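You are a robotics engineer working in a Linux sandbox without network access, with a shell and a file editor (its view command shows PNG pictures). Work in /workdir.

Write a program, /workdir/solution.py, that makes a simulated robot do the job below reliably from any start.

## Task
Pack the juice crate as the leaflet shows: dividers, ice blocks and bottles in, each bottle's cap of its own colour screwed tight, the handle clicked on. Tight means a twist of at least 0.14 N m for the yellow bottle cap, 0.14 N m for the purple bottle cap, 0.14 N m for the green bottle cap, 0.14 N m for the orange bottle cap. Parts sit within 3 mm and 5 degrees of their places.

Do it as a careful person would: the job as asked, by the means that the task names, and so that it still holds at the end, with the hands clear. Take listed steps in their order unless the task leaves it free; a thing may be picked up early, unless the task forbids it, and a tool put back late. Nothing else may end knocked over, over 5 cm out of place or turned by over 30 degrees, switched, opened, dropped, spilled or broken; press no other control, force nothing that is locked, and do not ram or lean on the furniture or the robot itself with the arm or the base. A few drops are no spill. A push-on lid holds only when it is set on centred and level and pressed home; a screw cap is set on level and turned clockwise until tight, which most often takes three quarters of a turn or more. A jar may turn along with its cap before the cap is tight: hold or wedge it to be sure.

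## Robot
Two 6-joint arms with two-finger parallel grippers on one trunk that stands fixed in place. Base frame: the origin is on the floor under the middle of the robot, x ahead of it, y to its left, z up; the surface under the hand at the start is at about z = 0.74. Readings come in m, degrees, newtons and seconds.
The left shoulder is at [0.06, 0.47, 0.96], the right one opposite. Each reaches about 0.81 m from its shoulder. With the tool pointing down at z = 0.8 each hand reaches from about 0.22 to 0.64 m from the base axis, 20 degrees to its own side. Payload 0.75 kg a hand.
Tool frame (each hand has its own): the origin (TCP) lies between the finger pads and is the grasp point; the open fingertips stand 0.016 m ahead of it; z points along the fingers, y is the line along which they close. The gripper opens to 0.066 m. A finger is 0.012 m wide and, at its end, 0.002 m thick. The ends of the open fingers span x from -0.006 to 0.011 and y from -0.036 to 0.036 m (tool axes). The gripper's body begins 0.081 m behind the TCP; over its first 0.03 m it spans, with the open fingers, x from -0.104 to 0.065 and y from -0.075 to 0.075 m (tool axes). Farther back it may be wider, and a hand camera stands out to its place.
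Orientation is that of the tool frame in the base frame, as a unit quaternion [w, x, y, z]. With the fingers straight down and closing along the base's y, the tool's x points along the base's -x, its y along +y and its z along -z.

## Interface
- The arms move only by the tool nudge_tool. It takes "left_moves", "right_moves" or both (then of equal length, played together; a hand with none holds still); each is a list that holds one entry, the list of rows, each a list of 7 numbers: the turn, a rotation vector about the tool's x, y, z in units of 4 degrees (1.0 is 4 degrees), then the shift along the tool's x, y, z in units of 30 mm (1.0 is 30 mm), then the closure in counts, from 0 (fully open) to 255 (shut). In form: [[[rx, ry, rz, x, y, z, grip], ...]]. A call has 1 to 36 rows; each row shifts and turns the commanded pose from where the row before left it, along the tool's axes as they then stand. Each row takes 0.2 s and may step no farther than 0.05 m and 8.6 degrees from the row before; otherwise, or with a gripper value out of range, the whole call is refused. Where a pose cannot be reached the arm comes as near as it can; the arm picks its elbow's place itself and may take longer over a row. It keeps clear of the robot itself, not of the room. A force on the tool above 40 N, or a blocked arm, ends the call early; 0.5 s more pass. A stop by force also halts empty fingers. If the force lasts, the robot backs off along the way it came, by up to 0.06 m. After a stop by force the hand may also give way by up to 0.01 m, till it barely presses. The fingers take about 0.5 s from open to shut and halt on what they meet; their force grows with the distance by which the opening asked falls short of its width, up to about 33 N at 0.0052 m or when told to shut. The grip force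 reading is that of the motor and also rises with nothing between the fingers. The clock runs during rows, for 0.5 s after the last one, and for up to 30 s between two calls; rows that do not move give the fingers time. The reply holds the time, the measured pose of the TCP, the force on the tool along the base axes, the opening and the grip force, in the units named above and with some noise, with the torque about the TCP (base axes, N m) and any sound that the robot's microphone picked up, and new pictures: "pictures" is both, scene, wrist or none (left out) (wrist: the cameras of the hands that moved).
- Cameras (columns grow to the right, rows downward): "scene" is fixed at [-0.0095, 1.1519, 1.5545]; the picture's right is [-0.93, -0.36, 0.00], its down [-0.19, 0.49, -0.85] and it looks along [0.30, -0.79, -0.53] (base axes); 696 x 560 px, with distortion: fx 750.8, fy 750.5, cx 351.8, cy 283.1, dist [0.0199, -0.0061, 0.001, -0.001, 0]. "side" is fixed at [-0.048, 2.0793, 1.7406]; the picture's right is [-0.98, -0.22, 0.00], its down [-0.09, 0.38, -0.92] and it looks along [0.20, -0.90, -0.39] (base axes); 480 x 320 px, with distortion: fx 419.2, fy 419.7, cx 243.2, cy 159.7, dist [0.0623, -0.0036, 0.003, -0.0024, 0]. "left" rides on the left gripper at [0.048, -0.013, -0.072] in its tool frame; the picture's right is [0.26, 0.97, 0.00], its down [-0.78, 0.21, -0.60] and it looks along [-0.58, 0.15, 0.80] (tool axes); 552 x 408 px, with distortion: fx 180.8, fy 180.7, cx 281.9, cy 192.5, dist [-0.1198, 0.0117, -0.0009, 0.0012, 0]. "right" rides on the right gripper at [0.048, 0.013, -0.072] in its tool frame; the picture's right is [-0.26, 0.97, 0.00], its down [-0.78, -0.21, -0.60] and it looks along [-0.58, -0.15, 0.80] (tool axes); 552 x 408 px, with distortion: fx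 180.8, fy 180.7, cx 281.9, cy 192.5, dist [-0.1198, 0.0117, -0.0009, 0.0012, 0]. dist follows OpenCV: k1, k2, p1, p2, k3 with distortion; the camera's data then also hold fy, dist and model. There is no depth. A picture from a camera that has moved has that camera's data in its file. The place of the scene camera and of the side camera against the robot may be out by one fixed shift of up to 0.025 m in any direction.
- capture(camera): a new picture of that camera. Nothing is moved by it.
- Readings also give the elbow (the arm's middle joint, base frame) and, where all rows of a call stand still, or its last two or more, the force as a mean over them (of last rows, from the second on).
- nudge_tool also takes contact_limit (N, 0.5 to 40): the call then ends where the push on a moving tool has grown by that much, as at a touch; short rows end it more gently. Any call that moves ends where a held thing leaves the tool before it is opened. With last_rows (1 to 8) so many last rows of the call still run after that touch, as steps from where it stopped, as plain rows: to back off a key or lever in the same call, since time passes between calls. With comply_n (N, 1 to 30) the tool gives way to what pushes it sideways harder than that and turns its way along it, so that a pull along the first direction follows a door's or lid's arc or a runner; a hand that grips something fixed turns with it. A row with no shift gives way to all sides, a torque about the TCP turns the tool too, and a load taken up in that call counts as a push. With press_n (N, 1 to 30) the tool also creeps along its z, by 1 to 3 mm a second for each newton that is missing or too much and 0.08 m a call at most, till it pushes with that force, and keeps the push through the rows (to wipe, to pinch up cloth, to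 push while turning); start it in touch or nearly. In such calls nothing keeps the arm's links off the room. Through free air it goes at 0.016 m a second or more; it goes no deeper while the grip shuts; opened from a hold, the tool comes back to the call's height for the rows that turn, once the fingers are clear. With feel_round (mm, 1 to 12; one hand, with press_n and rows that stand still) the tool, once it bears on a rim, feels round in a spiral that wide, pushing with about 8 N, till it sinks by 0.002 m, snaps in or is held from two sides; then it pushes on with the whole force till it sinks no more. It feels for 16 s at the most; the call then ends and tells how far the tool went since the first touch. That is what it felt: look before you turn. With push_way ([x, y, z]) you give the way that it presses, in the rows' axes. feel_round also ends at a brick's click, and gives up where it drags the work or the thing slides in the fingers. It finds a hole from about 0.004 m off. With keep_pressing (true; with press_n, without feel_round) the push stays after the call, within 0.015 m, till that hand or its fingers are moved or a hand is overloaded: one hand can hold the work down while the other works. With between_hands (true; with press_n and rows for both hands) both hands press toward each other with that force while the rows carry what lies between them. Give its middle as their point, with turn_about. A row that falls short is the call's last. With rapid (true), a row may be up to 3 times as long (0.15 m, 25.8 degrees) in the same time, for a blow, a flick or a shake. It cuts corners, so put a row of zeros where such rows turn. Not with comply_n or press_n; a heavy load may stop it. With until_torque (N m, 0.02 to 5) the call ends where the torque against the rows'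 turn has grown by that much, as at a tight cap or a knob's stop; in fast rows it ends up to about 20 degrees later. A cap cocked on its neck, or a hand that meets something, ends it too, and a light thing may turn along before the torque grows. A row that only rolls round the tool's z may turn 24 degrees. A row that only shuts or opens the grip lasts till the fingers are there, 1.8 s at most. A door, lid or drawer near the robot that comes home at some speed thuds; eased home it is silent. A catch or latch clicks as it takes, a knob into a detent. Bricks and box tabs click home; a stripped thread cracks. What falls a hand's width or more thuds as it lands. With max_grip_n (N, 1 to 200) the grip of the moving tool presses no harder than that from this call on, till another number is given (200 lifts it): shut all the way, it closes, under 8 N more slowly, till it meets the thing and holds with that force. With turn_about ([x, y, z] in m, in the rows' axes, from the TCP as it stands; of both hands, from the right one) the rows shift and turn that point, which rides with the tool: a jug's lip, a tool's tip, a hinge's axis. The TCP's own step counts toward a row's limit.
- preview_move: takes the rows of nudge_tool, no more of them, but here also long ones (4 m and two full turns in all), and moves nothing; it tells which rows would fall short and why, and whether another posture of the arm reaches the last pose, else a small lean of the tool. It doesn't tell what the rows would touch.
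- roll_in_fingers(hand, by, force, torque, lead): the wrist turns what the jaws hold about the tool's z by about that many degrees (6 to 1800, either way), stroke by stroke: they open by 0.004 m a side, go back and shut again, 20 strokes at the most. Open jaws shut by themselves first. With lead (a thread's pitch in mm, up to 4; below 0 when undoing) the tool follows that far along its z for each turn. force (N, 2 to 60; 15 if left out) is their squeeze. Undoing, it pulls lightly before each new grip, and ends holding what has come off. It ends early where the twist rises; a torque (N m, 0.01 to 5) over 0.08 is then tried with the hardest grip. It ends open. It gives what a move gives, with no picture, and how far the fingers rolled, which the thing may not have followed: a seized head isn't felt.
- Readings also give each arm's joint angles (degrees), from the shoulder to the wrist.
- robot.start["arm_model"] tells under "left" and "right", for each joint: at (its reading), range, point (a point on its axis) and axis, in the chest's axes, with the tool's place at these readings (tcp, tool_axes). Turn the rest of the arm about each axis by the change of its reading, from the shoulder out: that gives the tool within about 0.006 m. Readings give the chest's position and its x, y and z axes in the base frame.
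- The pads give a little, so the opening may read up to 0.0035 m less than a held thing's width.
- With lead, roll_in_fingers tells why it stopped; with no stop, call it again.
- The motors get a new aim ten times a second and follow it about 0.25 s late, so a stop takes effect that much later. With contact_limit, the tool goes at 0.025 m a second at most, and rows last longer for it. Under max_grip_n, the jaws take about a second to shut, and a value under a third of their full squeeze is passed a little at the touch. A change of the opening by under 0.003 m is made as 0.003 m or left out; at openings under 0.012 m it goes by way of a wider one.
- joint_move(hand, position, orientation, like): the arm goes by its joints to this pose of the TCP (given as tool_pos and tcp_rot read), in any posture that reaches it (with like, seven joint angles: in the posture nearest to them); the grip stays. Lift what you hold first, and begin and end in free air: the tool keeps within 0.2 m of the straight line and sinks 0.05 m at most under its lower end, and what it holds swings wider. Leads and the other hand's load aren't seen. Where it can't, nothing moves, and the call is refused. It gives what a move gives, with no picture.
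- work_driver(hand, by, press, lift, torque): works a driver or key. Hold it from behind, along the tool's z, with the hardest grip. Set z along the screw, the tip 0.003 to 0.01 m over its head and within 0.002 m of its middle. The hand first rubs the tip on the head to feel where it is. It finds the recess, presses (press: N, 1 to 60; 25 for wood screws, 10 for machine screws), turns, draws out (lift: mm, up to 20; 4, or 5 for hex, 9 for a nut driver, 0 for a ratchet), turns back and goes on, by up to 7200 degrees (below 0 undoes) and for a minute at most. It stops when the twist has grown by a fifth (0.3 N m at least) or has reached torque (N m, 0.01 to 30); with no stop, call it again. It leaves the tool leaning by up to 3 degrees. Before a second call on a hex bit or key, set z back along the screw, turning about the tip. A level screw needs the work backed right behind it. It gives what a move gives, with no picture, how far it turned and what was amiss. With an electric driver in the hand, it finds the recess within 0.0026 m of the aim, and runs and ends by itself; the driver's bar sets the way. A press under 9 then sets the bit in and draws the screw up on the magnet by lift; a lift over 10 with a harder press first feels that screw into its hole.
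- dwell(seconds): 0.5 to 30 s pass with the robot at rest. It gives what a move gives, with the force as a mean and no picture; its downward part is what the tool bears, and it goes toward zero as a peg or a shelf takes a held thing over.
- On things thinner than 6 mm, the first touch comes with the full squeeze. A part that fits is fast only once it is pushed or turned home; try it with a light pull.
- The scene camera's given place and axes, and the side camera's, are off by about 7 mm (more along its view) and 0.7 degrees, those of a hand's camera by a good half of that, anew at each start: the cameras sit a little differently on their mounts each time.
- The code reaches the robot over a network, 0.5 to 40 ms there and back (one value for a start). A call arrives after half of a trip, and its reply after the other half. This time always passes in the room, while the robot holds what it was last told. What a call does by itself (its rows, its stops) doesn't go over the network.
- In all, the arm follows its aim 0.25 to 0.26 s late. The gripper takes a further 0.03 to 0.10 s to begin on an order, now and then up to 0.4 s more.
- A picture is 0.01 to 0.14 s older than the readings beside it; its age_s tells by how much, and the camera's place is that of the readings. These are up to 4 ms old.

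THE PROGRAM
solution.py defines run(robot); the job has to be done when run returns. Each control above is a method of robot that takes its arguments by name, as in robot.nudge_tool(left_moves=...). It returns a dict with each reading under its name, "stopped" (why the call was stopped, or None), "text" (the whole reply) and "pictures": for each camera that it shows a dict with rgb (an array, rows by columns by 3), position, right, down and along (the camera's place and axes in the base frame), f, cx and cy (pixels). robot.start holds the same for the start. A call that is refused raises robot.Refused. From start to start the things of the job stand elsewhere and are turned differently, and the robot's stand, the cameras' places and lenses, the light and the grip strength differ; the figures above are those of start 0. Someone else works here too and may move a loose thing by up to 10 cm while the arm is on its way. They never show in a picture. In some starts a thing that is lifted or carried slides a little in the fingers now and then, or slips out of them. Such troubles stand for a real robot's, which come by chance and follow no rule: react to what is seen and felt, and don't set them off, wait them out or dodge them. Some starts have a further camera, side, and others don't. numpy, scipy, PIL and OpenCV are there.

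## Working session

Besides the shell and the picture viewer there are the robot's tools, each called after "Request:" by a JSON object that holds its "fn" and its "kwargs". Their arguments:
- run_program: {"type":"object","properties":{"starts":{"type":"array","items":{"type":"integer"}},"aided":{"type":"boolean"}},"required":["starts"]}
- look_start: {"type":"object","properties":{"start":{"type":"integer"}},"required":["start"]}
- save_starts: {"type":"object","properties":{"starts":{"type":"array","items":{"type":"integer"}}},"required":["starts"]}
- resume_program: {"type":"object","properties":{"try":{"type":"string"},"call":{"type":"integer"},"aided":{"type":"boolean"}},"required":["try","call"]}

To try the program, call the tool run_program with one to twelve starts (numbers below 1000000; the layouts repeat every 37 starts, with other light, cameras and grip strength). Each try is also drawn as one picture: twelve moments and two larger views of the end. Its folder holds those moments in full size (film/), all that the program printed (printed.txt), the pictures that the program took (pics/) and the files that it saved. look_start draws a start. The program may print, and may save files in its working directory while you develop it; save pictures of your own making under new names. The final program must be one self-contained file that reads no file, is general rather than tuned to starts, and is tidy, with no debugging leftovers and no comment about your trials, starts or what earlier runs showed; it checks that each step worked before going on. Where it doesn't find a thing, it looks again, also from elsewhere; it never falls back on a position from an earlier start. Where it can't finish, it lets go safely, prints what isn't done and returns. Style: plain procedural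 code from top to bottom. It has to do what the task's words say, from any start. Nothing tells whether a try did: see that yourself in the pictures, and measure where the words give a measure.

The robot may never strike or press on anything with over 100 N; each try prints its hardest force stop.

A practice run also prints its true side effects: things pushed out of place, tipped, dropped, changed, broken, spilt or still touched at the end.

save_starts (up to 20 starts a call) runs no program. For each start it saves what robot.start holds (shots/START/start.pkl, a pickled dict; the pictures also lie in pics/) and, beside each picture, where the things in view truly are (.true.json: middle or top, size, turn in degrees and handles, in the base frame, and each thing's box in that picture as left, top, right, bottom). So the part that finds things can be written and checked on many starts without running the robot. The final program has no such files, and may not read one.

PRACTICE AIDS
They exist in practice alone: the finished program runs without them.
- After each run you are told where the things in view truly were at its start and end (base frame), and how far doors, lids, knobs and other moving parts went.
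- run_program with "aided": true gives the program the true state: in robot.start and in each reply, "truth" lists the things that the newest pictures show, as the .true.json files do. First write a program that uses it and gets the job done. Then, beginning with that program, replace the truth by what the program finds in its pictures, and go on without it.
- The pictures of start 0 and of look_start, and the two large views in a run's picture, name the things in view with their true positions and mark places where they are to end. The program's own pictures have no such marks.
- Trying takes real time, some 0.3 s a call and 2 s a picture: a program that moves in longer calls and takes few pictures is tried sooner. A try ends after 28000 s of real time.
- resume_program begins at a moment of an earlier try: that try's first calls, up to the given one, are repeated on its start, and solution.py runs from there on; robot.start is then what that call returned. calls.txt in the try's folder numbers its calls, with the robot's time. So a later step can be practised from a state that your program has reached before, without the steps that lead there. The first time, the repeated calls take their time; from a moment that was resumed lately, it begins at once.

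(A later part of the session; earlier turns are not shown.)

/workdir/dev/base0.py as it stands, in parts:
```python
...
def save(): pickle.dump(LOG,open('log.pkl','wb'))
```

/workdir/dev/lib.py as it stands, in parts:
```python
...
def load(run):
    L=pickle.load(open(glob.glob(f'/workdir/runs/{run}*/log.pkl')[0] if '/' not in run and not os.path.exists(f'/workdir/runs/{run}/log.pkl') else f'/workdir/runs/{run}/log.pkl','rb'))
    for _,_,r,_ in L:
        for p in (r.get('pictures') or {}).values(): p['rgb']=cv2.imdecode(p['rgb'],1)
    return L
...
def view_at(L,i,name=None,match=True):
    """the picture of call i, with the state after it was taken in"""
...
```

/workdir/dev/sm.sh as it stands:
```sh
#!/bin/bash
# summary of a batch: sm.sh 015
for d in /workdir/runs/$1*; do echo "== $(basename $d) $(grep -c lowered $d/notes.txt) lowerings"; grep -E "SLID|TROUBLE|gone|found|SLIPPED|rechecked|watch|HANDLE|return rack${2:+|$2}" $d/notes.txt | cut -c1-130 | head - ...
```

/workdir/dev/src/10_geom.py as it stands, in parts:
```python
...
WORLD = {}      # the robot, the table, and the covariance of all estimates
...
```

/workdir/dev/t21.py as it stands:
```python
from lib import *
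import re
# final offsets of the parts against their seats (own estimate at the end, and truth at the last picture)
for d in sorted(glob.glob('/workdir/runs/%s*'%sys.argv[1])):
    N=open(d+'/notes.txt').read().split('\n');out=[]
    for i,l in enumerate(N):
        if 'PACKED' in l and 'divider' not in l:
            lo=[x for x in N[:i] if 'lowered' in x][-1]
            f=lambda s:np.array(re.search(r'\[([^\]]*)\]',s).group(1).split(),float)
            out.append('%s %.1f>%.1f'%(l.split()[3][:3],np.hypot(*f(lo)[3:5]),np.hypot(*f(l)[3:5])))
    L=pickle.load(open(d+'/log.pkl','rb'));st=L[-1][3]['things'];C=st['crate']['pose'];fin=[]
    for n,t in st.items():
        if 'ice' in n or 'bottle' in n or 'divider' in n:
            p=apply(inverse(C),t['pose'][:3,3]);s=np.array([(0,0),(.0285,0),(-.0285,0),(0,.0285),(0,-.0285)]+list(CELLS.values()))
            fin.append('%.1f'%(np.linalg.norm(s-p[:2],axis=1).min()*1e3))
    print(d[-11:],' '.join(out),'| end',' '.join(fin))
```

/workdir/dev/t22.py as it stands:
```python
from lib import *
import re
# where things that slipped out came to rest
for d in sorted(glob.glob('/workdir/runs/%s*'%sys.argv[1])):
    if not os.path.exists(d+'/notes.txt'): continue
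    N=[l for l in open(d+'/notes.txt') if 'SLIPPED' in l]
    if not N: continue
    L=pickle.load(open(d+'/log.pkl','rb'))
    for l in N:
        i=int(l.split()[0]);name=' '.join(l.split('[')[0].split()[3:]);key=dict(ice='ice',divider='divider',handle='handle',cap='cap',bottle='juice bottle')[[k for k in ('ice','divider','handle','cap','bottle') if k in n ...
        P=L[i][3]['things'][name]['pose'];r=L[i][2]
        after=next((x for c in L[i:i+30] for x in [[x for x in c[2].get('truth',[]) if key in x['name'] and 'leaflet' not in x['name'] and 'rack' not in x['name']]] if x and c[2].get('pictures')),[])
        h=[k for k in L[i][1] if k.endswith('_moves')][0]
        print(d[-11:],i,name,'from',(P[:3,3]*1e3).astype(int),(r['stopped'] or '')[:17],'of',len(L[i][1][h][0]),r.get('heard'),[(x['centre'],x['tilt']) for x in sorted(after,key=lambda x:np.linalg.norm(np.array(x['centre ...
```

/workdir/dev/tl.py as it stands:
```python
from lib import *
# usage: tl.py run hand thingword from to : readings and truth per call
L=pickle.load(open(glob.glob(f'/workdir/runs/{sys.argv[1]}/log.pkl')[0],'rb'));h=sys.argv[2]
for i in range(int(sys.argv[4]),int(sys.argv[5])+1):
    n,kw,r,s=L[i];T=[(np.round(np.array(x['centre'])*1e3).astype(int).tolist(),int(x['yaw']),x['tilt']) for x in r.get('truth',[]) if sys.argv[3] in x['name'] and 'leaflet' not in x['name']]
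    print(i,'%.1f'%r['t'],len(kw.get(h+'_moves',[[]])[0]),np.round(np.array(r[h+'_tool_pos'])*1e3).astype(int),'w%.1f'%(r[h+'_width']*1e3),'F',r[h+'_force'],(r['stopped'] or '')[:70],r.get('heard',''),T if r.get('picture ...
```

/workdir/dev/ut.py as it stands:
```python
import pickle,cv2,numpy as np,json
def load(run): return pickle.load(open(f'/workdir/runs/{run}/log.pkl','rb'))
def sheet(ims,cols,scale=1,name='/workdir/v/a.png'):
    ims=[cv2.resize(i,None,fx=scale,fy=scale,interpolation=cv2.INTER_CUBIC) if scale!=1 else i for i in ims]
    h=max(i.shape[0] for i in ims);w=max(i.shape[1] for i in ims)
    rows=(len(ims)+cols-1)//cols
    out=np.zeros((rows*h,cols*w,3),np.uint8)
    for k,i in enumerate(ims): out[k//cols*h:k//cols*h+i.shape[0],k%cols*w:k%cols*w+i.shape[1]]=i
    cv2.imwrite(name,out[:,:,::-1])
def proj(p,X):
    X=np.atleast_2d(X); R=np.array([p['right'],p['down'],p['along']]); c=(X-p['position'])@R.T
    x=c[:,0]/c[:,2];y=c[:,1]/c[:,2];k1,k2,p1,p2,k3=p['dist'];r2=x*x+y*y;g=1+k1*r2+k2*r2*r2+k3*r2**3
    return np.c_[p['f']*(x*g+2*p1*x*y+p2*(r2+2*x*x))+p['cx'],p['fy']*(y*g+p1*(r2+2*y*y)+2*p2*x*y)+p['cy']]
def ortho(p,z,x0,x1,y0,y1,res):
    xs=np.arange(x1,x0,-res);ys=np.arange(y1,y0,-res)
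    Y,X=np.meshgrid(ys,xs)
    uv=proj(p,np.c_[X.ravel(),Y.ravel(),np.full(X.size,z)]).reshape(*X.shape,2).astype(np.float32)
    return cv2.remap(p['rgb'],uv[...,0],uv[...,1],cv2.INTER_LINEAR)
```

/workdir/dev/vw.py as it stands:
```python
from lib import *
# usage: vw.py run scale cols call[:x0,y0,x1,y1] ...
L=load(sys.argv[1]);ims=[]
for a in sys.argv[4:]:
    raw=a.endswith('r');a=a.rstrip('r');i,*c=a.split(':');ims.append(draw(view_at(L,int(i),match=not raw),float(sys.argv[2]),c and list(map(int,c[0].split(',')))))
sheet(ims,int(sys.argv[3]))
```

Request:
{"fn": "run_program", "kwargs": {"starts": [5,11,12,13,14,15,16,17], "aided": true}}

```text
start 5: the program ran to its end; ended at 174 s after 59 calls; force stops 0; side effects: none; picture: runs/017_start5/film.png
truly, at the start (base frame, m): juice crate middle [0.57, -0.009, 0.78], turned 104.0 degrees; short divider middle [0.485, 0.259, 0.775], turned -107.0 degrees; short divider middle [0.525, 0.247, 0.775], turned -107.0 degrees; long divider middle [0.566, 0.235, 0.775], turned -107.0 degrees; ice block middle [0.408, -0.015, 0.792], turned -155.0 degrees; ice block middle [0.334, 0.329, 0.792], turned 116.0 degrees; lemon juice bottle middle [0.408, -0.434, 0.8], turned 130.0 degrees; beetroot juice bottle middle [0.359, -0.303, 0.8], turned 65.0 degrees; apple juice bottle middle [0.503, -0.349, 0.8], turned 6.0 degrees; carrot juice bottle middle [0.55, -0.18, 0.8], turned 102.0 degrees; yellow bottle cap middle [0.278, 0.062, 0.748], turned -97.0 degrees; purple bottle cap middle [0.424, -0.221, 0.748], turned -23.0 degrees; green bottle cap middle [0.358, -0.166, 0.748], turned 80.0 degrees; orange bottle cap middle [0.414, 0.124, 0.748], turned -138.0 degrees; carrying handle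 middle [0.57, 0.459, 0.804], turned -34.0 degrees; divider rack middle [0.525, 0.247, 0.751], turned -107.0 degrees
truly, at the end (base frame, m): juice crate middle [0.57, -0.009, 0.78], turned 104.0 degrees; short divider middle [0.485, 0.259, 0.775], turned -107.0 degrees; short divider middle [0.525, 0.247, 0.775], turned -107.0 degrees; long divider middle [0.566, 0.235, 0.775], turned -107.0 degrees; ice block middle [0.408, -0.015, 0.792], turned -155.0 degrees; ice block middle [0.334, 0.329, 0.792], turned 116.0 degrees; lemon juice bottle middle [0.408, -0.434, 0.8], turned 130.0 degrees; beetroot juice bottle middle [0.359, -0.303, 0.8], turned 65.0 degrees; apple juice bottle middle [0.503, -0.349, 0.8], turned 6.0 degrees; carrot juice bottle middle [0.55, -0.18, 0.8], turned 102.0 degrees; yellow bottle cap middle [0.278, 0.062, 0.748], turned -97.0 degrees; purple bottle cap middle [0.424, -0.221, 0.748], turned -23.0 degrees; green bottle cap middle [0.358, -0.166, 0.748], turned 80.0 degrees; orange bottle cap middle [0.414, 0.124, 0.748], turned -138.0 degrees; carrying handle middle [0.57, 0.459, 0.804], turned -34.0 degrees; divider rack middle [0.525, 0.247, 0.751], turned -107.0 degrees
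Stopped, as the first ice block cannot be made out. Not done: put the first short divider in, put the second short divider in, put the long divider in, push the rack back, put the first ice block in, put the second ice block in, put the green bottle in, put the yellow bottle in, put the purple bottle in, put the orange bottle in, screw the green cap tight, screw the yellow cap tight, screw the purple cap tight, screw the orange cap tight, click the handle on.
calls 61 wall 163

start 11: the program ran to its end; ended at 789 s after 289 calls; force stops 0; side effects: none; picture: runs/017_start11/film.png
truly, at the start (base frame, m): juice crate middle [0.49, 0.018, 0.78], turned -88.0 degrees; short divider middle [0.524, 0.331, 0.775], turned -113.0 degrees; short divider middle [0.563, 0.315, 0.775], turned -113.0 degrees; long divider middle [0.602, 0.299, 0.775], turned -113.0 degrees; ice block middle [0.371, 0.209, 0.792], turned 122.0 degrees; ice block middle [0.367, 0.315, 0.792], turned -18.0 degrees; lemon juice bottle middle [0.593, -0.387, 0.8], turned -165.0 degrees; beetroot juice bottle middle [0.622, 0.011, 0.8], turned -170.0 degrees; apple juice bottle middle [0.739, -0.22, 0.8], turned 153.0 degrees; carrot juice bottle middle [0.442, -0.176, 0.8], turned 73.0 degrees; yellow bottle cap middle [0.542, -0.16, 0.748], turned -103.0 degrees; purple bottle cap middle [0.349, -0.14, 0.748], turned 177.0 degrees; green bottle cap middle [0.616, 0.108, 0.748], turned 161.0 degrees; orange bottle cap middle [0.484, -0.403, 0.748], turned 163.0 degrees; carrying handle middle [0.519, 0.478, 0.804], turned -14.0 degrees; divider rack middle [0.563, 0.315, 0.751], turned -113.0 degrees
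truly, at the end (base frame, m): juice crate middle [0.35, 0.012, 0.78], turned -103.0 degrees; short divider middle [0.357, 0.041, 0.777], turned 167.0 degrees; short divider middle [0.343, -0.015, 0.777], turned 167.0 degrees; long divider middle [0.351, 0.012, 0.777], turned 77.0 degrees; ice block middle [0.38, 0.006, 0.8], turned 167.0 degrees; ice block middle [0.322, 0.02, 0.8], turned -104.0 degrees; lemon juice bottle middle [0.338, 0.076, 0.808], turned -103.0 degrees; beetroot juice bottle middle [0.393, 0.174, 0.791], turned -119.0 degrees; apple juice bottle middle [0.391, 0.063, 0.808], turned 166.0 degrees; carrot juice bottle middle [0.442, -0.176, 0.8], turned 73.0 degrees; yellow bottle cap middle [0.542, -0.16, 0.748], turned -103.0 degrees; purple bottle cap middle [0.331, -0.24, 0.748], turned 175.0 degrees; green bottle cap middle [0.616, 0.108, 0.748], turned 161.0 degrees; orange bottle cap middle [0.484, -0.403, 0.748], turned 163.0 degrees; carrying handle middle [0.519, 0.478, 0.804], turned -14.0 degrees; divider rack middle [0.557, 0.318, 0.751], turned -113.0 degrees
Stopped, as the purple bottle is nowhere to be seen. Not done: put the purple bottle in, put the orange bottle in, screw the green cap tight, screw the yellow cap tight, screw the purple cap tight, screw the orange cap tight, click the handle on.
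calls 291 wall 729

start 12: the program ran to its end; ended at 1197 s after 458 calls; force stops 0; side effects: none; picture: runs/017_start12/film.png
truly, at the start (base frame, m): juice crate middle [0.477, 0.037, 0.78], turned 89.0 degrees; short divider middle [0.526, 0.312, 0.775], turned -98.0 degrees; short divider middle [0.567, 0.306, 0.775], turned -98.0 degrees; long divider middle [0.609, 0.301, 0.775], turned -98.0 degrees; ice block middle [0.403, 0.309, 0.792], turned 117.0 degrees; ice block middle [0.307, 0.36, 0.792], turned 168.0 degrees; lemon juice bottle middle [0.535, -0.225, 0.8], turned 92.0 degrees; beetroot juice bottle middle [0.357, -0.175, 0.8], turned 93.0 degrees; apple juice bottle middle [0.719, -0.284, 0.8], turned 125.0 degrees; carrot juice bottle middle [0.443, -0.411, 0.8], turned -78.0 degrees; yellow bottle cap middle [0.3, 0.187, 0.748], turned -88.0 degrees; purple bottle cap middle [0.587, 0.044, 0.748], turned -100.0 degrees; green bottle cap middle [0.432, 0.231, 0.748], turned -4.0 degrees; orange bottle cap middle [0.349, 0.025, 0.748], turned -113.0 degrees; carrying handle middle [0.495, 0.43, 0.804], turned -2.0 degrees
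truly, at the end (base frame, m): juice crate middle [0.34, -0.011, 0.78], turned 62.0 degrees; short divider middle [0.353, 0.014, 0.777], turned -28.0 degrees; short divider middle [0.327, -0.035, 0.777], turned 152.0 degrees; long divider middle [0.34, -0.01, 0.777], turned -118.0 degrees; ice block middle [0.315, 0.002, 0.8], turned 62.0 degrees; ice block middle [0.367, -0.023, 0.8], turned -118.0 degrees; lemon juice bottle middle [0.341, 0.053, 0.808], turned 62.0 degrees; beetroot juice bottle middle [0.287, -0.047, 0.808], turned -28.0 degrees; apple juice bottle middle [0.391, 0.026, 0.808], turned 152.0 degrees; carrot juice bottle middle [0.338, -0.073, 0.808], turned -29.0 degrees; yellow bottle cap middle [0.341, 0.053, 0.863], turned 39.0 degrees; purple bottle cap middle [0.287, -0.047, 0.863], turned -153.0 degrees; green bottle cap middle [0.391, 0.026, 0.863], turned -147.0 degrees; orange bottle cap middle [0.338, -0.073, 0.863], turned -120.0 degrees; carrying handle middle [0.34, -0.011, 0.87], turned -118.0 degrees; divider rack middle [0.566, 0.307, 0.751], turned -99.0 degrees
calls 460 wall 1198

start 13: the program ran to its end; ended at 1306 s after 513 calls; force stops 0; side effects: none; picture: runs/017_start13/film.png
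truly, at the start (base frame, m): juice crate middle [0.551, -0.198, 0.78], turned -1.0 degrees; short divider middle [0.553, 0.18, 0.775], turned -102.0 degrees; short divider middle [0.594, 0.171, 0.775], turned -102.0 degrees; long divider middle [0.635, 0.162, 0.775], turned -102.0 degrees; ice block middle [0.426, -0.038, 0.792], turned -31.0 degrees; ice block middle [0.375, 0.082, 0.792], turned 32.0 degrees; lemon juice bottle middle [0.431, -0.398, 0.8], turned -129.0 degrees; beetroot juice bottle middle [0.36, -0.286, 0.8], turned 119.0 degrees; apple juice bottle middle [0.7, -0.344, 0.8], turned -147.0 degrees; carrot juice bottle middle [0.531, -0.443, 0.8], turned 7.0 degrees; yellow bottle cap middle [0.556, 0.033, 0.748], turned 11.0 degrees; purple bottle cap middle [0.383, -0.128, 0.748], turned 17.0 degrees; green bottle cap middle [0.326, -0.004, 0.748], turned 66.0 degrees; orange bottle cap middle [0.359, -0.387, 0.748], turned -89.0 degrees; carrying handle middle [0.507, 0.357, 0.804], turned 32.0 degrees; divider rack middle [0.594, 0.171, 0.751], turned -102.0 degrees
truly, at the end (base frame, m): juice crate middle [0.335, 0.006, 0.78], turned -105.0 degrees; short divider middle [0.342, 0.033, 0.777], turned -15.0 degrees; short divider middle [0.328, -0.021, 0.777], turned -15.0 degrees; long divider middle [0.334, 0.006, 0.777], turned -105.0 degrees; ice block middle [0.309, 0.014, 0.8], turned -15.0 degrees; ice block middle [0.365, -0.002, 0.8], turned -15.0 degrees; lemon juice bottle middle [0.323, 0.068, 0.808], turned -105.0 degrees; beetroot juice bottle middle [0.292, -0.039, 0.808], turned -16.0 degrees; apple juice bottle middle [0.376, 0.052, 0.808], turned -105.0 degrees; carrot juice bottle middle [0.348, -0.055, 0.808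], turned 74.0 degrees; yellow bottle cap middle [0.323, 0.068, 0.863], turned 1.0 degrees; purple bottle cap middle [0.292, -0.039, 0.863], turned 157.0 degrees; green bottle cap middle [0.376, 0.052, 0.863], turned 27.0 degrees; orange bottle cap middle [0.348, -0.055, 0.863], turned 21.0 degrees; carrying handle middle [0.335, 0.006, 0.87], turned -105.0 degrees
calls 515 wall 1184

start 14: the program ran to its end; ended at 1279 s after 502 calls; force stops 0; side effects: none; picture: runs/017_start14/film.png
truly, at the start (base frame, m): juice crate middle [0.566, 0.004, 0.78], turned -71.0 degrees; short divider middle [0.56, 0.269, 0.775], turned -84.0 degrees; short divider middle [0.602, 0.274, 0.775], turned -84.0 degrees; long divider middle [0.643, 0.278, 0.775], turned -84.0 degrees; ice block middle [0.371, 0.261, 0.792], turned -79.0 degrees; ice block middle [0.382, 0.15, 0.792], turned -4.0 degrees; lemon juice bottle middle [0.677, -0.34, 0.8], turned -118.0 degrees; beetroot juice bottle middle [0.607, -0.174, 0.8], turned -70.0 degrees; apple juice bottle middle [0.504, -0.368, 0.8], turned 88.0 degrees; carrot juice bottle middle [0.373, -0.4, 0.8], turned -20.0 degrees; yellow bottle cap middle [0.288, 0.144, 0.748], turned 125.0 degrees; purple bottle cap middle [0.343, 0.022, 0.748], turned -144.0 degrees; green bottle cap middle [0.27, -0.092, 0.748], turned 155.0 degrees; orange bottle cap middle [0.42, -0.097, 0.748], turned -160.0 degrees; carrying handle middle [0.495, 0.469, 0.804], turned 5.0 degrees; divider rack middle [0.602, 0.274, 0.751], turned -84.0 degrees
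truly, at the end (base frame, m): juice crate middle [0.331, -0.004, 0.78], turned -102.0 degrees; short divider middle [0.336, 0.024, 0.777], turned -12.0 degrees; short divider middle [0.325, -0.031, 0.777], turned -12.0 degrees; long divider middle [0.33, -0.003, 0.777], turned -102.0 degrees; ice block middle [0.304, 0.002, 0.8], turned -101.0 degrees; ice block middle [0.36, -0.011, 0.8], turned -12.0 degrees; lemon juice bottle middle [0.314, 0.057, 0.808], turned -102.0 degrees; beetroot juice bottle middle [0.29, -0.053, 0.808], turned -102.0 degrees; apple juice bottle middle [0.371, 0.046, 0.808], turned 167.0 degrees; carrot juice bottle middle [0.347, -0.065, 0.808], turned -12.0 degrees; yellow bottle cap middle [0.314, 0.057, 0.863], turned 59.0 degrees; purple bottle cap middle [0.29, -0.053, 0.863], turned 121.0 degrees; green bottle cap middle [0.371, 0.046, 0.863], turned -122.0 degrees; orange bottle cap middle [0.347, -0.065, 0.863], turned -164.0 degrees; carrying handle middle [0.331, -0.004, 0.87], turned -102.0 degrees; divider rack middle [0.6, 0.274, 0.751], turned -84.0 degrees
calls 504 wall 1196

start 15: the program ran to its end; ended at 1023 s after 441 calls; force stops 0; side effects: none; picture: runs/017_start15/film.png
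truly, at the start (base frame, m): juice crate middle [0.41, -0.062, 0.78], turned -101.0 degrees; short divider middle [0.518, 0.181, 0.775], turned -86.0 degrees; short divider middle [0.56, 0.184, 0.775], turned -86.0 degrees; long divider middle [0.602, 0.187, 0.775], turned -86.0 degrees; ice block middle [0.565, -0.023, 0.792], turned -146.0 degrees; ice block middle [0.302, 0.235, 0.792], turned 70.0 degrees; lemon juice bottle middle [0.529, -0.26, 0.8], turned 24.0 degrees; beetroot juice bottle middle [0.361, -0.303, 0.8], turned -68.0 degrees; apple juice bottle middle [0.467, -0.596, 0.8], turned 175.0 degrees; carrot juice bottle middle [0.552, -0.127, 0.8], turned 4.0 degrees; yellow bottle cap middle [0.285, -0.425, 0.748], turned -3.0 degrees; purple bottle cap middle [0.516, -0.369, 0.748], turned -91.0 degrees; green bottle cap middle [0.251, 0.021, 0.748], turned 37.0 degrees; orange bottle cap middle [0.24, -0.278, 0.748], turned -131.0 degrees; carrying handle middle [0.437, 0.351, 0.804], turned 18.0 degrees; divider rack middle [0.56, 0.184, 0.751], turned -86.0 degrees
truly, at the end (base frame, m): juice crate middle [0.351, 0.014, 0.78], turned -105.0 degrees; short divider middle [0.358, 0.041, 0.777], turned -15.0 degrees; short divider middle [0.343, -0.013, 0.777], turned -15.0 degrees; long divider middle [0.35, 0.014, 0.777], turned -105.0 degrees; ice block middle [0.378, 0.006, 0.8], turned -105.0 degrees; ice block middle [0.323, 0.021, 0.8], turned 165.0 degrees; lemon juice bottle middle [0.363, -0.048, 0.808], turned 74.0 degrees; beetroot juice bottle middle [0.393, 0.06, 0.808], turned -109.0 degrees; apple juice bottle middle [0.307, -0.032, 0.808], turned -107.0 degrees; carrot juice bottle middle [0.339, 0.075, 0.808], turned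 -18.0 degrees; yellow bottle cap middle [0.363, -0.048, 0.863], turned -76.0 degrees; purple bottle cap middle [0.393, 0.06, 0.863], turned 41.0 degrees; green bottle cap middle [0.307, -0.032, 0.863], turned 54.0 degrees; orange bottle cap middle [0.24, -0.278, 0.748], turned -131.0 degrees; carrying handle middle [0.437, 0.351, 0.804], turned 18.0 degrees
Stopped, as the fingers have missed the orange cap. Not done: screw the orange cap tight, click the handle on.
calls 443 wall 957

start 16: the program ran to its end; ended at 923 s after 335 calls; force stops 0; side effects: jc ice0 on the floor; picture: runs/017_start16/film.png
truly, at the start (base frame, m): juice crate middle [0.564, -0.091, 0.78], turned -89.0 degrees; short divider middle [0.456, 0.183, 0.775], turned -57.0 degrees; short divider middle [0.491, 0.206, 0.775], turned -57.0 degrees; long divider middle [0.526, 0.229, 0.775], turned -57.0 degrees; ice block middle [0.428, -0.065, 0.792], turned 48.0 degrees; ice block middle [0.344, 0.045, 0.792], turned -15.0 degrees; lemon juice bottle middle [0.469, -0.478, 0.8], turned 96.0 degrees; beetroot juice bottle middle [0.681, -0.062, 0.8], turned 123.0 degrees; apple juice bottle middle [0.673, -0.297, 0.8], turned -63.0 degrees; carrot juice bottle middle [0.484, -0.336, 0.8], turned -41.0 degrees; yellow bottle cap middle [0.379, -0.442, 0.748], turned 72.0 degrees; purple bottle cap middle [0.597, -0.289, 0.748], turned 152.0 degrees; green bottle cap middle [0.46, 0.079, 0.748], turned 175.0 degrees; orange bottle cap middle [0.362, -0.167, 0.748], turned -111.0 degrees; carrying handle middle [0.484, 0.371, 0.804], turned 19.0 degrees; divider rack middle [0.491, 0.206, 0.751], turned -57.0 degrees
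truly, at the end (base frame, m): juice crate middle [0.381, 0.01, 0.78], turned -90.0 degrees; short divider middle [0.381, 0.038, 0.777], turned 0.0 degrees; short divider middle [0.381, -0.019, 0.777], turned 0.0 degrees; long divider middle [0.381, 0.01, 0.777], turned -89.0 degrees; ice block middle [0.362, -0.129, 0.029], turned -71.0 degrees; ice block middle [0.354, 0.008, 0.8], turned -180.0 degrees; lemon juice bottle middle [0.469, -0.478, 0.8], turned 96.0 degrees; beetroot juice bottle middle [0.681, -0.062, 0.8], turned 123.0 degrees; apple juice bottle middle [0.673, -0.297, 0.8], turned -63.0 degrees; carrot juice bottle middle [0.484, -0.336, 0.8], turned -41.0 degrees; yellow bottle cap middle [0.379, -0.442, 0.748], turned 72.0 degrees; purple bottle cap middle [0.597, -0.289, 0.748], turned 152.0 degrees; green bottle cap middle [0.475, 0.489, 0.748], turned 174.0 degrees; orange bottle cap middle [0.359, -0.556, 0.748], turned -69.0 degrees; carrying handle middle [0.484, 0.371, 0.804], turned 19.0 degrees; divider rack middle [0.49, 0.205, 0.751], turned -57.0 degrees
Stopped, as the second ice block is nowhere to be seen. Not done: put the second ice block in, put the green bottle in, put the yellow bottle in, put the purple bottle in, put the orange bottle in, screw the green cap tight, screw the yellow cap tight, screw the purple cap tight, screw the orange cap tight, click the handle on.
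calls 337 wall 831

start 17: the program ran to its end; ended at 1194 s after 448 calls; force stops 0; side effects: none; picture: runs/017_start17/film.png
truly, at the start (base frame, m): juice crate middle [0.456, -0.032, 0.78], turned 75.0 degrees; short divider middle [0.391, 0.224, 0.775], turned -109.0 degrees; short divider middle [0.431, 0.21, 0.775], turned -109.0 degrees; long divider middle [0.471, 0.196, 0.775], turned -109.0 degrees; ice block middle [0.284, 0.216, 0.792], turned -88.0 degrees; ice block middle [0.309, 0.296, 0.792], turned -72.0 degrees; lemon juice bottle middle [0.377, -0.286, 0.8], turned 62.0 degrees; beetroot juice bottle middle [0.528, -0.459, 0.8], turned 168.0 degrees; apple juice bottle middle [0.289, -0.52, 0.8], turned 145.0 degrees; carrot juice bottle middle [0.476, -0.321, 0.8], turned -165.0 degrees; yellow bottle cap middle [0.3, -0.077, 0.748], turned 23.0 degrees; purple bottle cap middle [0.294, -0.315, 0.748], turned 4.0 degrees; green bottle cap middle [0.29, -0.215, 0.748], turned 39.0 degrees; orange bottle cap middle [0.463, -0.231, 0.748], turned -96.0 degrees; carrying handle middle [0.37, 0.418, 0.804], turned 31.0 degrees; divider rack middle [0.431, 0.21, 0.751], turned -109.0 degrees
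truly, at the end (base frame, m): juice crate middle [0.336, 0.003, 0.78], turned 70.0 degrees; short divider middle [0.345, 0.029, 0.777], turned -20.0 degrees; short divider middle [0.326, -0.023, 0.777], turned -20.0 degrees; long divider middle [0.336, 0.003, 0.777], turned 70.0 degrees; ice block middle [0.364, -0.006, 0.8], turned -20.0 degrees; ice block middle [0.31, 0.012, 0.8], turned -20.0 degrees; lemon juice bottle middle [0.343, -0.061, 0.808], turned 159.0 degrees; beetroot juice bottle middle [0.383, 0.046, 0.808], turned -110.0 degrees; apple juice bottle middle [0.289, -0.039, 0.808], turned -20.0 degrees; carrot juice bottle middle [0.329, 0.066, 0.808], turned -111.0 degrees; yellow bottle cap middle [0.343, -0.061, 0.863], turned 8.0 degrees; purple bottle cap middle [0.383, 0.046, 0.863], turned -62.0 degrees; green bottle cap middle [0.289, -0.039, 0.863], turned -6.0 degrees; orange bottle cap middle [0.329, 0.066, 0.863], turned -169.0 degrees; carrying handle middle [0.336, 0.003, 0.87], turned -110.0 degrees; divider rack middle [0.428, 0.211, 0.751], turned -110.0 degrees
calls 450 wall 1192
```

```bash
cd /workdir/dev; sed -i 's/gone|found/gone|was \\[/' sm.sh; ./sm.sh 017 "" 12 | grep -v -E "watch|HANDLE"; python t22.py 017; python t21.py 017
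```

```text
== 017_start11 10 lowerings
109 241s SLIPPED second ice block [374.6 205.1 859.6]
109 241s TROUBLE the second ice block has slipped out
112 246s found second ice block [372.3 209.6 740.0] None 0.999 was [373.7 206.7]
131 286s gone [('green bottle', '0.49 0.87 40')]
131 286s found green bottle [737.6 -229.0 740.0] None 0.851 was [738.7 -230.1]
131 286s yaw rechecked green bottle 3.45
131 286s TROUBLE the green bottle is not where it was
173 370s SLIPPED purple bottle [388.0 261.6 911.4]
173 370s TROUBLE the purple bottle has slipped out
201 471s TROUBLE the purple bottle is nowhere to be seen
229 573s TROUBLE the purple bottle is nowhere to be seen
257 675s TROUBLE the purple bottle is nowhere to be seen
== 017_start12 16 lowerings
114 264s gone [('green bottle', '0.28 0.73 41')]
114 264s found green bottle [716.0 -286.5 740.0] None 0.857 was [719.5 -286.4]
114 264s TROUBLE the green bottle is not where it was
132 299s gone [('yellow bottle', '0.45 0.86 33')]
132 299s found yellow bottle [533.4 -226.9 740.0] None 1.04 was [534.6 -226.2]
132 299s TROUBLE the yellow bottle is not where it was
408 1068s gone [('crate', '0.33 0.68 138')]
408 1068s found crate [326.8 -10.1 740.0] None 0.688 was [336.1 6.8]
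== 017_start13 15 lowerings
135 300s return rack 0.0898 ['second ice block']
145 320s return rack 0.0902 []
213 475s yaw rechecked purple bottle 5.19
== 017_start14 18 lowerings
61 149s gone [('crate', '0.04 0.53 89')]
61 149s TROUBLE the crate is not where it was
63 154s found crate [501.8 -19.6 740.0] None 0.992 was [569.3 7.2]
124 275s SLID long divider 0.283 0.853 [-0.0 -3.0 -0.0 2.7 -0.0 0.2]
244 503s SLID green cap 0.615 0.691 [-1.1 -1.9 -0.0 0.2 -0.1 -0.4]
424 1043s SLID orange cap 0.447 0.521 [0.9 0.2 -0.0 0.3 -1.1 1.3]
== 017_start15 16 lowerings
125 278s yaw rechecked green bottle 3.41
386 966s TROUBLE the fingers have missed the orange cap
397 977s TROUBLE the fingers have missed the orange cap
407 987s TROUBLE the fingers have missed the orange cap
417 997s TROUBLE the fingers have missed the orange cap
427 1007s TROUBLE the fingers have missed the orange cap
438 1017s TROUBLE the fingers have missed the orange cap
== 017_start16 5 lowerings
61 160s gone [('crate', '0.05 0.06 78')]
70 174s found crate [380.9 -48.8 740.0] None 0.925 was [380.1 8.1]
70 174s TROUBLE the crate is not where it was
90 212s gone [('orange cap', '0.04 0.33 25')]
91 215s found orange cap [307.9 -161.0 740.0] None 0.685 was [363.0 -169.0]
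193 414s SLIPPED second ice block [384.0 -173.0 959.2]
193 414s TROUBLE the second ice block has slipped out
221 512s TROUBLE the second ice block is nowhere to be seen
249 614s TROUBLE the second ice block is nowhere to be seen
277 715s TROUBLE the second ice block is nowhere to be seen
305 816s TROUBLE the second ice block is nowhere to be seen
333 917s TROUBLE the second ice block is nowhere to be seen
== 017_start17 18 lowerings
114 273s SLID green bottle 0.383 0.54 [0.3 -0.0 -0.0 -0.1 -0.3 -3.3]
130 301s gone [('handle', '0.00 0.00 18')]
138 318s found handle [364.0 420.3 740.0] None 0.819 was [374.1 420.4]
142 330s yaw rechecked purple bottle 3.84
182 406s gone [('handle', '0.00 0.00 17')]
187 417s found handle [376.1 418.0 740.0] None 0.933 was [359.3 419.7]
302 768s gone [('purple cap', '0.00 0.30 33')]
302 768s found purple cap [327.6 -304.9 740.0] None 1.02 was [300.1 -315.8]
302 768s TROUBLE the purple cap is not where it was
304 776s gone [('purple cap', '0.00 0.30 33')]
304 776s found purple cap [354.7 -293.3 740.0] None 1.05 was [327.7 -305.0]
== 017_start5 0 lowerings
16 56s TROUBLE the first ice block cannot be made out
19 66s found first ice block [413.8 -11.0 740.0] None 0.616 was [412.6 -13.9]
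24 79s TROUBLE the first ice block cannot be made out
27 88s found first ice block [412.7 -14.8 740.0] None 0.984 was [413.2 -13.8]
32 101s TROUBLE the first ice block cannot be made out
35 110s found first ice block [413.3 -11.6 740.0] None 0.66 was [413.2 -13.9]
40 123s TROUBLE the first ice block cannot be made out
43 132s found first ice block [413.1 -14.4 740.0] None 0.976 was [413.3 -13.8]
48 145s TROUBLE the first ice block cannot be made out
51 154s found first ice block [413.3 -11.8 740.0] None 0.69 was [413.4 -13.6]
56 167s TROUBLE the first ice block cannot be made out
017_start11 109 second ice block from [374 207 740] stopped in row 4  of 4 None [([0.369, 0.211, 0.792], 0)]
017_start11 173 purple bottle from [619  12 744] stopped in row 16 of 17 None [([0.393, 0.174, 0.791], 58)]
017_start16 193 second ice block from [ 360 -336  768] stopped in row 11 of 19 thud, thud [([0.247, -0.17, 0.061], 163)]
017_start11 fir 1.2>1.2 sec 1.5>1.7 gre 2.1>1.9 yel 2.0>2.1 | end 0.7 0.6 0.6 1.3 2.0 2.6 2.5 117.8 149.0
017_start12 fir 1.0>0.8 sec 0.8>0.8 gre 2.7>2.4 yel 3.2>3.0 pur 0.9>1.0 ora 1.9>1.5 | end 0.6 0.9 0.2 0.5 1.7 0.6 0.6 1.9 0.3
017_start13 fir 1.4>1.1 sec 0.7>1.0 gre 3.0>2.6 yel 1.9>1.6 pur 3.1>3.2 ora 0.7>0.3 | end 0.5 0.7 0.7 1.0 1.8 2.3 0.9 2.5 1.3
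017_start14 fir 1.0>1.0 sec 1.0>1.0 gre 2.6>2.2 yel 2.9>2.1 pur 1.5>1.2 ora 2.0>1.5 | end 1.0 1.0 0.2 1.3 0.9 0.6 1.0 1.2 0.5
017_start15 fir 1.0>0.5 sec 1.4>1.1 gre 0.8>1.0 yel 1.0>1.1 pur 1.6>2.0 ora 2.6>1.9 | end 1.1 0.8 0.9 0.3 0.6 1.9 0.9 1.5 1.0
017_start16 fir 1.1>1.4 | end 0.7 0.5 0.6 1.6 125.6 365.0 438.0 273.8 300.1
017_start17 fir 1.0>0.9 sec 0.8>0.9 gre 2.9>2.2 yel 1.0>0.5 pur 0.2>0.8 ora 3.3>2.5 | end 0.3 0.8 0.6 1.0 2.0 1.2 0.5 0.9 0.5
/017_start5  | end 226.1 204.0 184.3 131.9 352.8 284.8 394.2 306.5 109.4
```

```bash
cd /workdir/dev; python vw.py 017_start5 1 2 13r 14r; cp ../v/a.png ../v/b.png; grep -n -A12 "STEP screw the orange" ../runs/017_start15/notes.txt | cut -c1-150; python tl.py 017_start15 right "orange bottle cap" 377 387 | cut -c1-220; sed -n 2,8p ../runs/017_start5/notes.txt | tail -3; grep -n "def silhouette" -A22 src/20_see.py
```

```text
222:375 949s STEP screw the orange cap tight
223-375 949s plan orange cap ('right', np.float64(1.6), 20, [])
224-377 957s reach orange cap right support 0.954 36.1 off 0.588 0.16
225-381 960s down [-15.6 -0.7 -43.6]
226-385 964s grip 0 [-16.0 0.4 -44.0]
227-386 966s TROUBLE the fingers have missed the orange cap
228-387 967s plan orange cap ('right', np.float64(1.6), 20, [])
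229-388 968s reach orange cap right support 0.923 33.4 off 0.31 0.401
230-392 972s down [-16.2 1.6 -46.2]
231-396 975s grip 0 [-15.8 1.3 -44.8]
232-397 977s TROUBLE the fingers have missed the orange cap
233-398 978s plan orange cap ('right', np.float64(1.6), 20, [])
234-399 980s reach orange cap right support 0.794 35.8 off 0.288 0.019
377 957.2 13 [ 233 -273  805] w56.9 F [-1.3, -2.2, 1.3]   [([240, -278, 748], -131, 0)]
378 958.0 4 [ 233 -272  804] w56.9 F [0.0, -0.7, 1.9]   [([240, -278, 748], -131, 0)]
379 959.0 2 [ 232 -276  804] w56.9 F [0.0, -2.1, 0.1]   
380 959.8 6 [ 232 -276  804] w56.9 F [-0.6, -2.0, 0.8]   
381 960.5 7 [ 232 -276  804] w56.9 F [-1.2, -1.6, 0.6]   
382 961.2 6 [ 232 -276  804] w56.9 F [-1.5, -0.4, -0.5]   
383 962.0 6 [ 232 -276  804] w56.9 F [-0.1, -1.8, 0.3]   
384 962.7 6 [ 232 -276  804] w56.9 F [-0.9, -1.2, -0.3]   
385 964.2 2 [ 233 -275  805] w0.0 F [-0.5, -1.3, 0.0]   
386 965.5 2 [ 232 -275  804] w56.9 F [-0.5, -0.4, -0.2]   
387 967.1 5 [ 234 -271  853] w56.9 F [-0.6, -0.7, -2.4]   
6 17s found orange bottle [569.1 -175.9 740.0] None 1.02 was False
6 17s found second ice block [339.8 334.0 740.0] None 0.985 was False
12 43s found green bottle [512.0 -346.7 740.0] None 0.94 was False
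67:def silhouette(view, things, margin):
68-    """The pixels that things cover, with a margin."""
69-    mask = np.zeros(view['free'].shape, np.uint8)
70-    for thing in things:
71-        pixels, inside = project(view, apply(thing['pose'], thing['shape']['points']))
72-        for owner in np.unique(thing['shape']['owners'][inside]):
73-            corners = np.clip(pixels[thing['shape']['owners'] == owner], -3000, 3000).astype(np.int32)
74-            cv2.fillConvexPoly(mask, cv2.convexHull(corners), 1)
75-    return cv2.dilate(mask, np.ones((2 * margin + 1,) * 2)) > 0
76-
77-
78-def cast(origin, targets, things):
79-    """Rays from origin through targets: where each first meets a thing (1 is its target), with colour and normal."""
80-    reach = np.full(len(targets), np.inf)
81-    colours = np.full(len(targets), 'none', object)
82-    normals = np.zeros((len(targets), 3))
83-    for thing in things:
84-        rotation = thing['pose'][:3, :3]
85-        start = (origin - thing['pose'][:3, 3]) @ rotation
86-        ways = (targets - origin) @ rotation
87-        units = unit(ways)
88-        for solid in thing['shape']['solids']:
89-            offset = solid['centre'] - start
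```

View /workdir/v/b.png

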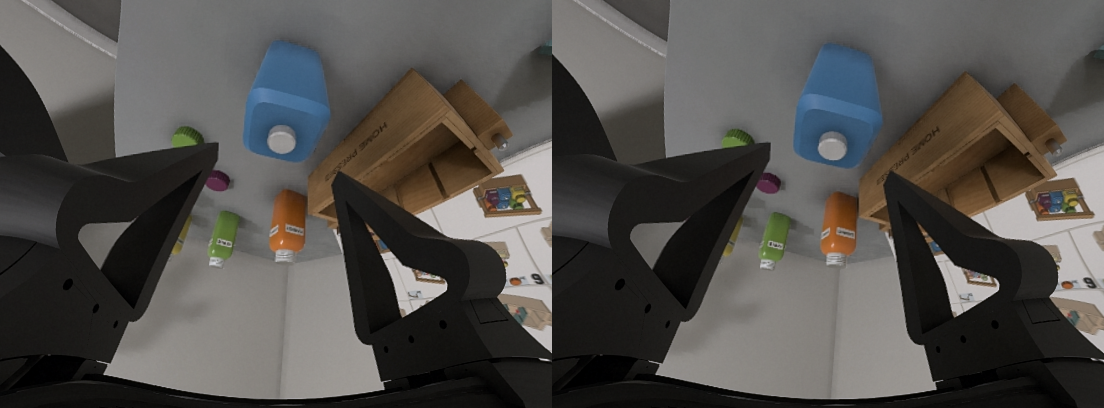

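```bash
cd /workdir/dev; sed -n 1,66p src/20_see.py; python - <<'E'
from lib import *
L=load('017_start5');v=view_at(L,13,match=False);print(v['free'].mean())
L=load('017_start15');r=L[381][2];print(r['text'][:900]);print(WORLD['edge'])
E
```

```text
# ---------------------------------------------------------------- pictures

# Hue, its half range and the least saturation of each colour.
COLOURS = dict(wood=(31, 9, 0.36), orange=(24, 8, 0.36), yellow=(51, 10, 0.36), green=(85, 18, 0.2),
               teal=(172, 24, 0.16), blue=(209, 14, 0.3), purple=(-33, 24, 0.15))


def develop(picture, tint, camera):
    """A picture made ready for measuring."""
    view = {key: picture[key] for key in ('f', 'fy', 'cx', 'cy', 'dist')}
    view['rgb'] = picture['rgb'].astype(np.float32) / tint.astype(np.float32)
    view['hsv'] = cv2.split(cv2.cvtColor(cv2.GaussianBlur(view['rgb'], (0, 0), 0.6), cv2.COLOR_RGB2HSV))
    view.update(maps={}, camera=camera, hand=None, free=np.ones(view['rgb'].shape[:2], bool))
    return view


def colour_map(view, colour):
    """How much each pixel looks like a colour, from 0 to 1."""
    if colour not in view['maps']:
        hue, saturation, value = view['hsv']
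        if colour == 'white':
            result = ramp(saturation, 0.3, 0.15) * ramp(value, 15, 30)
        elif colour == 'dark':
            result = ramp(value, 105, 70) * ramp(saturation, 0.35, 0.2)
        else:
            middle, half_range, pale = COLOURS[colour]
            result = (ramp(np.abs(wrap(hue - middle)), half_range * 1.6, half_range)
                      * ramp(saturation, pale * 0.55, pale * 1.1) * ramp(value, 10, 20))
        view['maps'][colour] = result.astype(np.float32)
    return view['maps'][colour]


def project(view, points):
    """Pixels of points, and whether they are in the picture."""
    local = (points - view['camera'][:3, 3]) @ view['camera'][:3, :3]
    depth = np.maximum(local[:, 2], 1e-3)
    x, y = local[:, 0] / depth, local[:, 1] / depth
    k1, k2, p1, p2, k3 = view['dist']
    r2 = np.minimum(x * x + y * y, 9.0)
    gain = 1 + r2 * (k1 + r2 * (k2 + r2 * k3))
    u = view['f'] * (x * gain + 2 * p1 * x * y + p2 * (r2 + 2 * x * x)) + view['cx']
    v = view['fy'] * (y * gain + p1 * (r2 + 2 * y * y) + 2 * p2 * x * y) + view['cy']
    rows, columns = view['free'].shape
    inside = (local[:, 2] > 0.01) & (r2 < 4.5) & (u > 3) & (v > 3) & (u < columns - 4) & (v < rows - 4)
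    return np.c_[u, v], inside


def in_sight(view, points, free=None):
    """Pixels of points, and whether they are in the picture and not behind the hand."""
    pixels, inside = project(view, points)
    columns, rows = np.round(pixels * inside[:, None]).astype(int).T
    return pixels, inside & (view['free'] if free is None else free)[rows, columns]


def pixel_slopes(view, points):
    """How the pixels of points change as the points move: n x 2 x 3."""
    pixels = project(view, points)[0]
    return np.stack([(project(view, points + step)[0] - pixels) / 1e-5 for step in np.eye(3) * 1e-5], 2)


def sample(image, pixels):
    pixels = np.asarray(pixels, np.float32)
    return cv2.remap(image, pixels[..., 0], pixels[..., 1], cv2.INTER_LINEAR, borderMode=cv2.BORDER_REPLICATE)


0.01815590366581415
t: 960.5
left_tool_pos: [0.2952, 0.4261, 1.0329]
left_tcp_rot: [0.079, 0.121, 0.989, 0.011]
left_force: [0.9, -0.3, 0.4]
left_torque: [0.04, -0.04, 0.0]
left_width: 0.0486
left_finger_force: 0.0
left_joint angles: [12.3, -28.4, 0.0, 122.7, -2.2, 77.0, -1.3]
left_elbow: [-0.0279, 0.4891, 1.252]
right_tool_pos: [0.232, -0.2758, 0.8041]
right_tcp_rot: [0.15, 0.29, 0.944, -0.047]
right_force: [-1.2, -1.6, 0.6]
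right_torque: [0.09, -0.02, 0.05]
right_width: 0.0569
right_finger_force: 0.0
right_joint angles: [62.2, 8.0, 0.0, 140.1, -30.1, 37.9, 121.1]
right_elbow: [0.1071, -0.3809, 1.2489]
right hand out of reach, approached as far as the arm can: row 1 (row 1: the arm would meet the robot's body; short by 0.007 m and 0.0 degrees)
right joints allow a turn about the tool's z of: [0.0, -50.0]
chest position: [-0.0001, -0.0001, 0.96]
chest axes: [[1.0, 0.0, 0.0], [0.0, 1.0, 0.0], [0.0, 0.0, 1.0]Traceback (most recent call last):
  File "<stdin>", line 3, in <module>
KeyError: 'edge'
```

```bash
cd /workdir/dev; python - <<'E'
from PIL import Image
import glob
a=[Image.open(sorted(glob.glob('/workdir/runs/%s/film/*'%r))[-1]) for r in ('017_start11','017_start15')]
print([x.size for x in a], sorted(glob.glob('/workdir/runs/017_start11/film/*')))
s=Image.new('RGB',(sum(x.width for x in a),a[0].height));s.paste(a[0],(0,0));s.paste(a[1],(a[0].width,0));s.save('/workdir/v/a.png')
E
```

```text
[(640, 400), (640, 400)] ['/workdir/runs/017_start11/film/00_0s.png', '/workdir/runs/017_start11/film/01_38s.png', '/workdir/runs/017_start11/film/02_68s.png', '/workdir/runs/017_start11/film/03_111s.png', '/workdir/runs/017_start11/film/04_149s.png', '/workdir/runs/017_start11/film/05_190s.png', '/workdir/runs/017_start11/film/06_238s.png', '/workdir/runs/017_start11/film/07_302s.png', '/workdir/runs/017_start11/film/08_376s.png', '/workdir/runs/017_start11/film/09_527s.png', '/workdir/runs/017_start11/film/10_651s.png', '/workdir/runs/017_start11/film/11_789s.png']
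```

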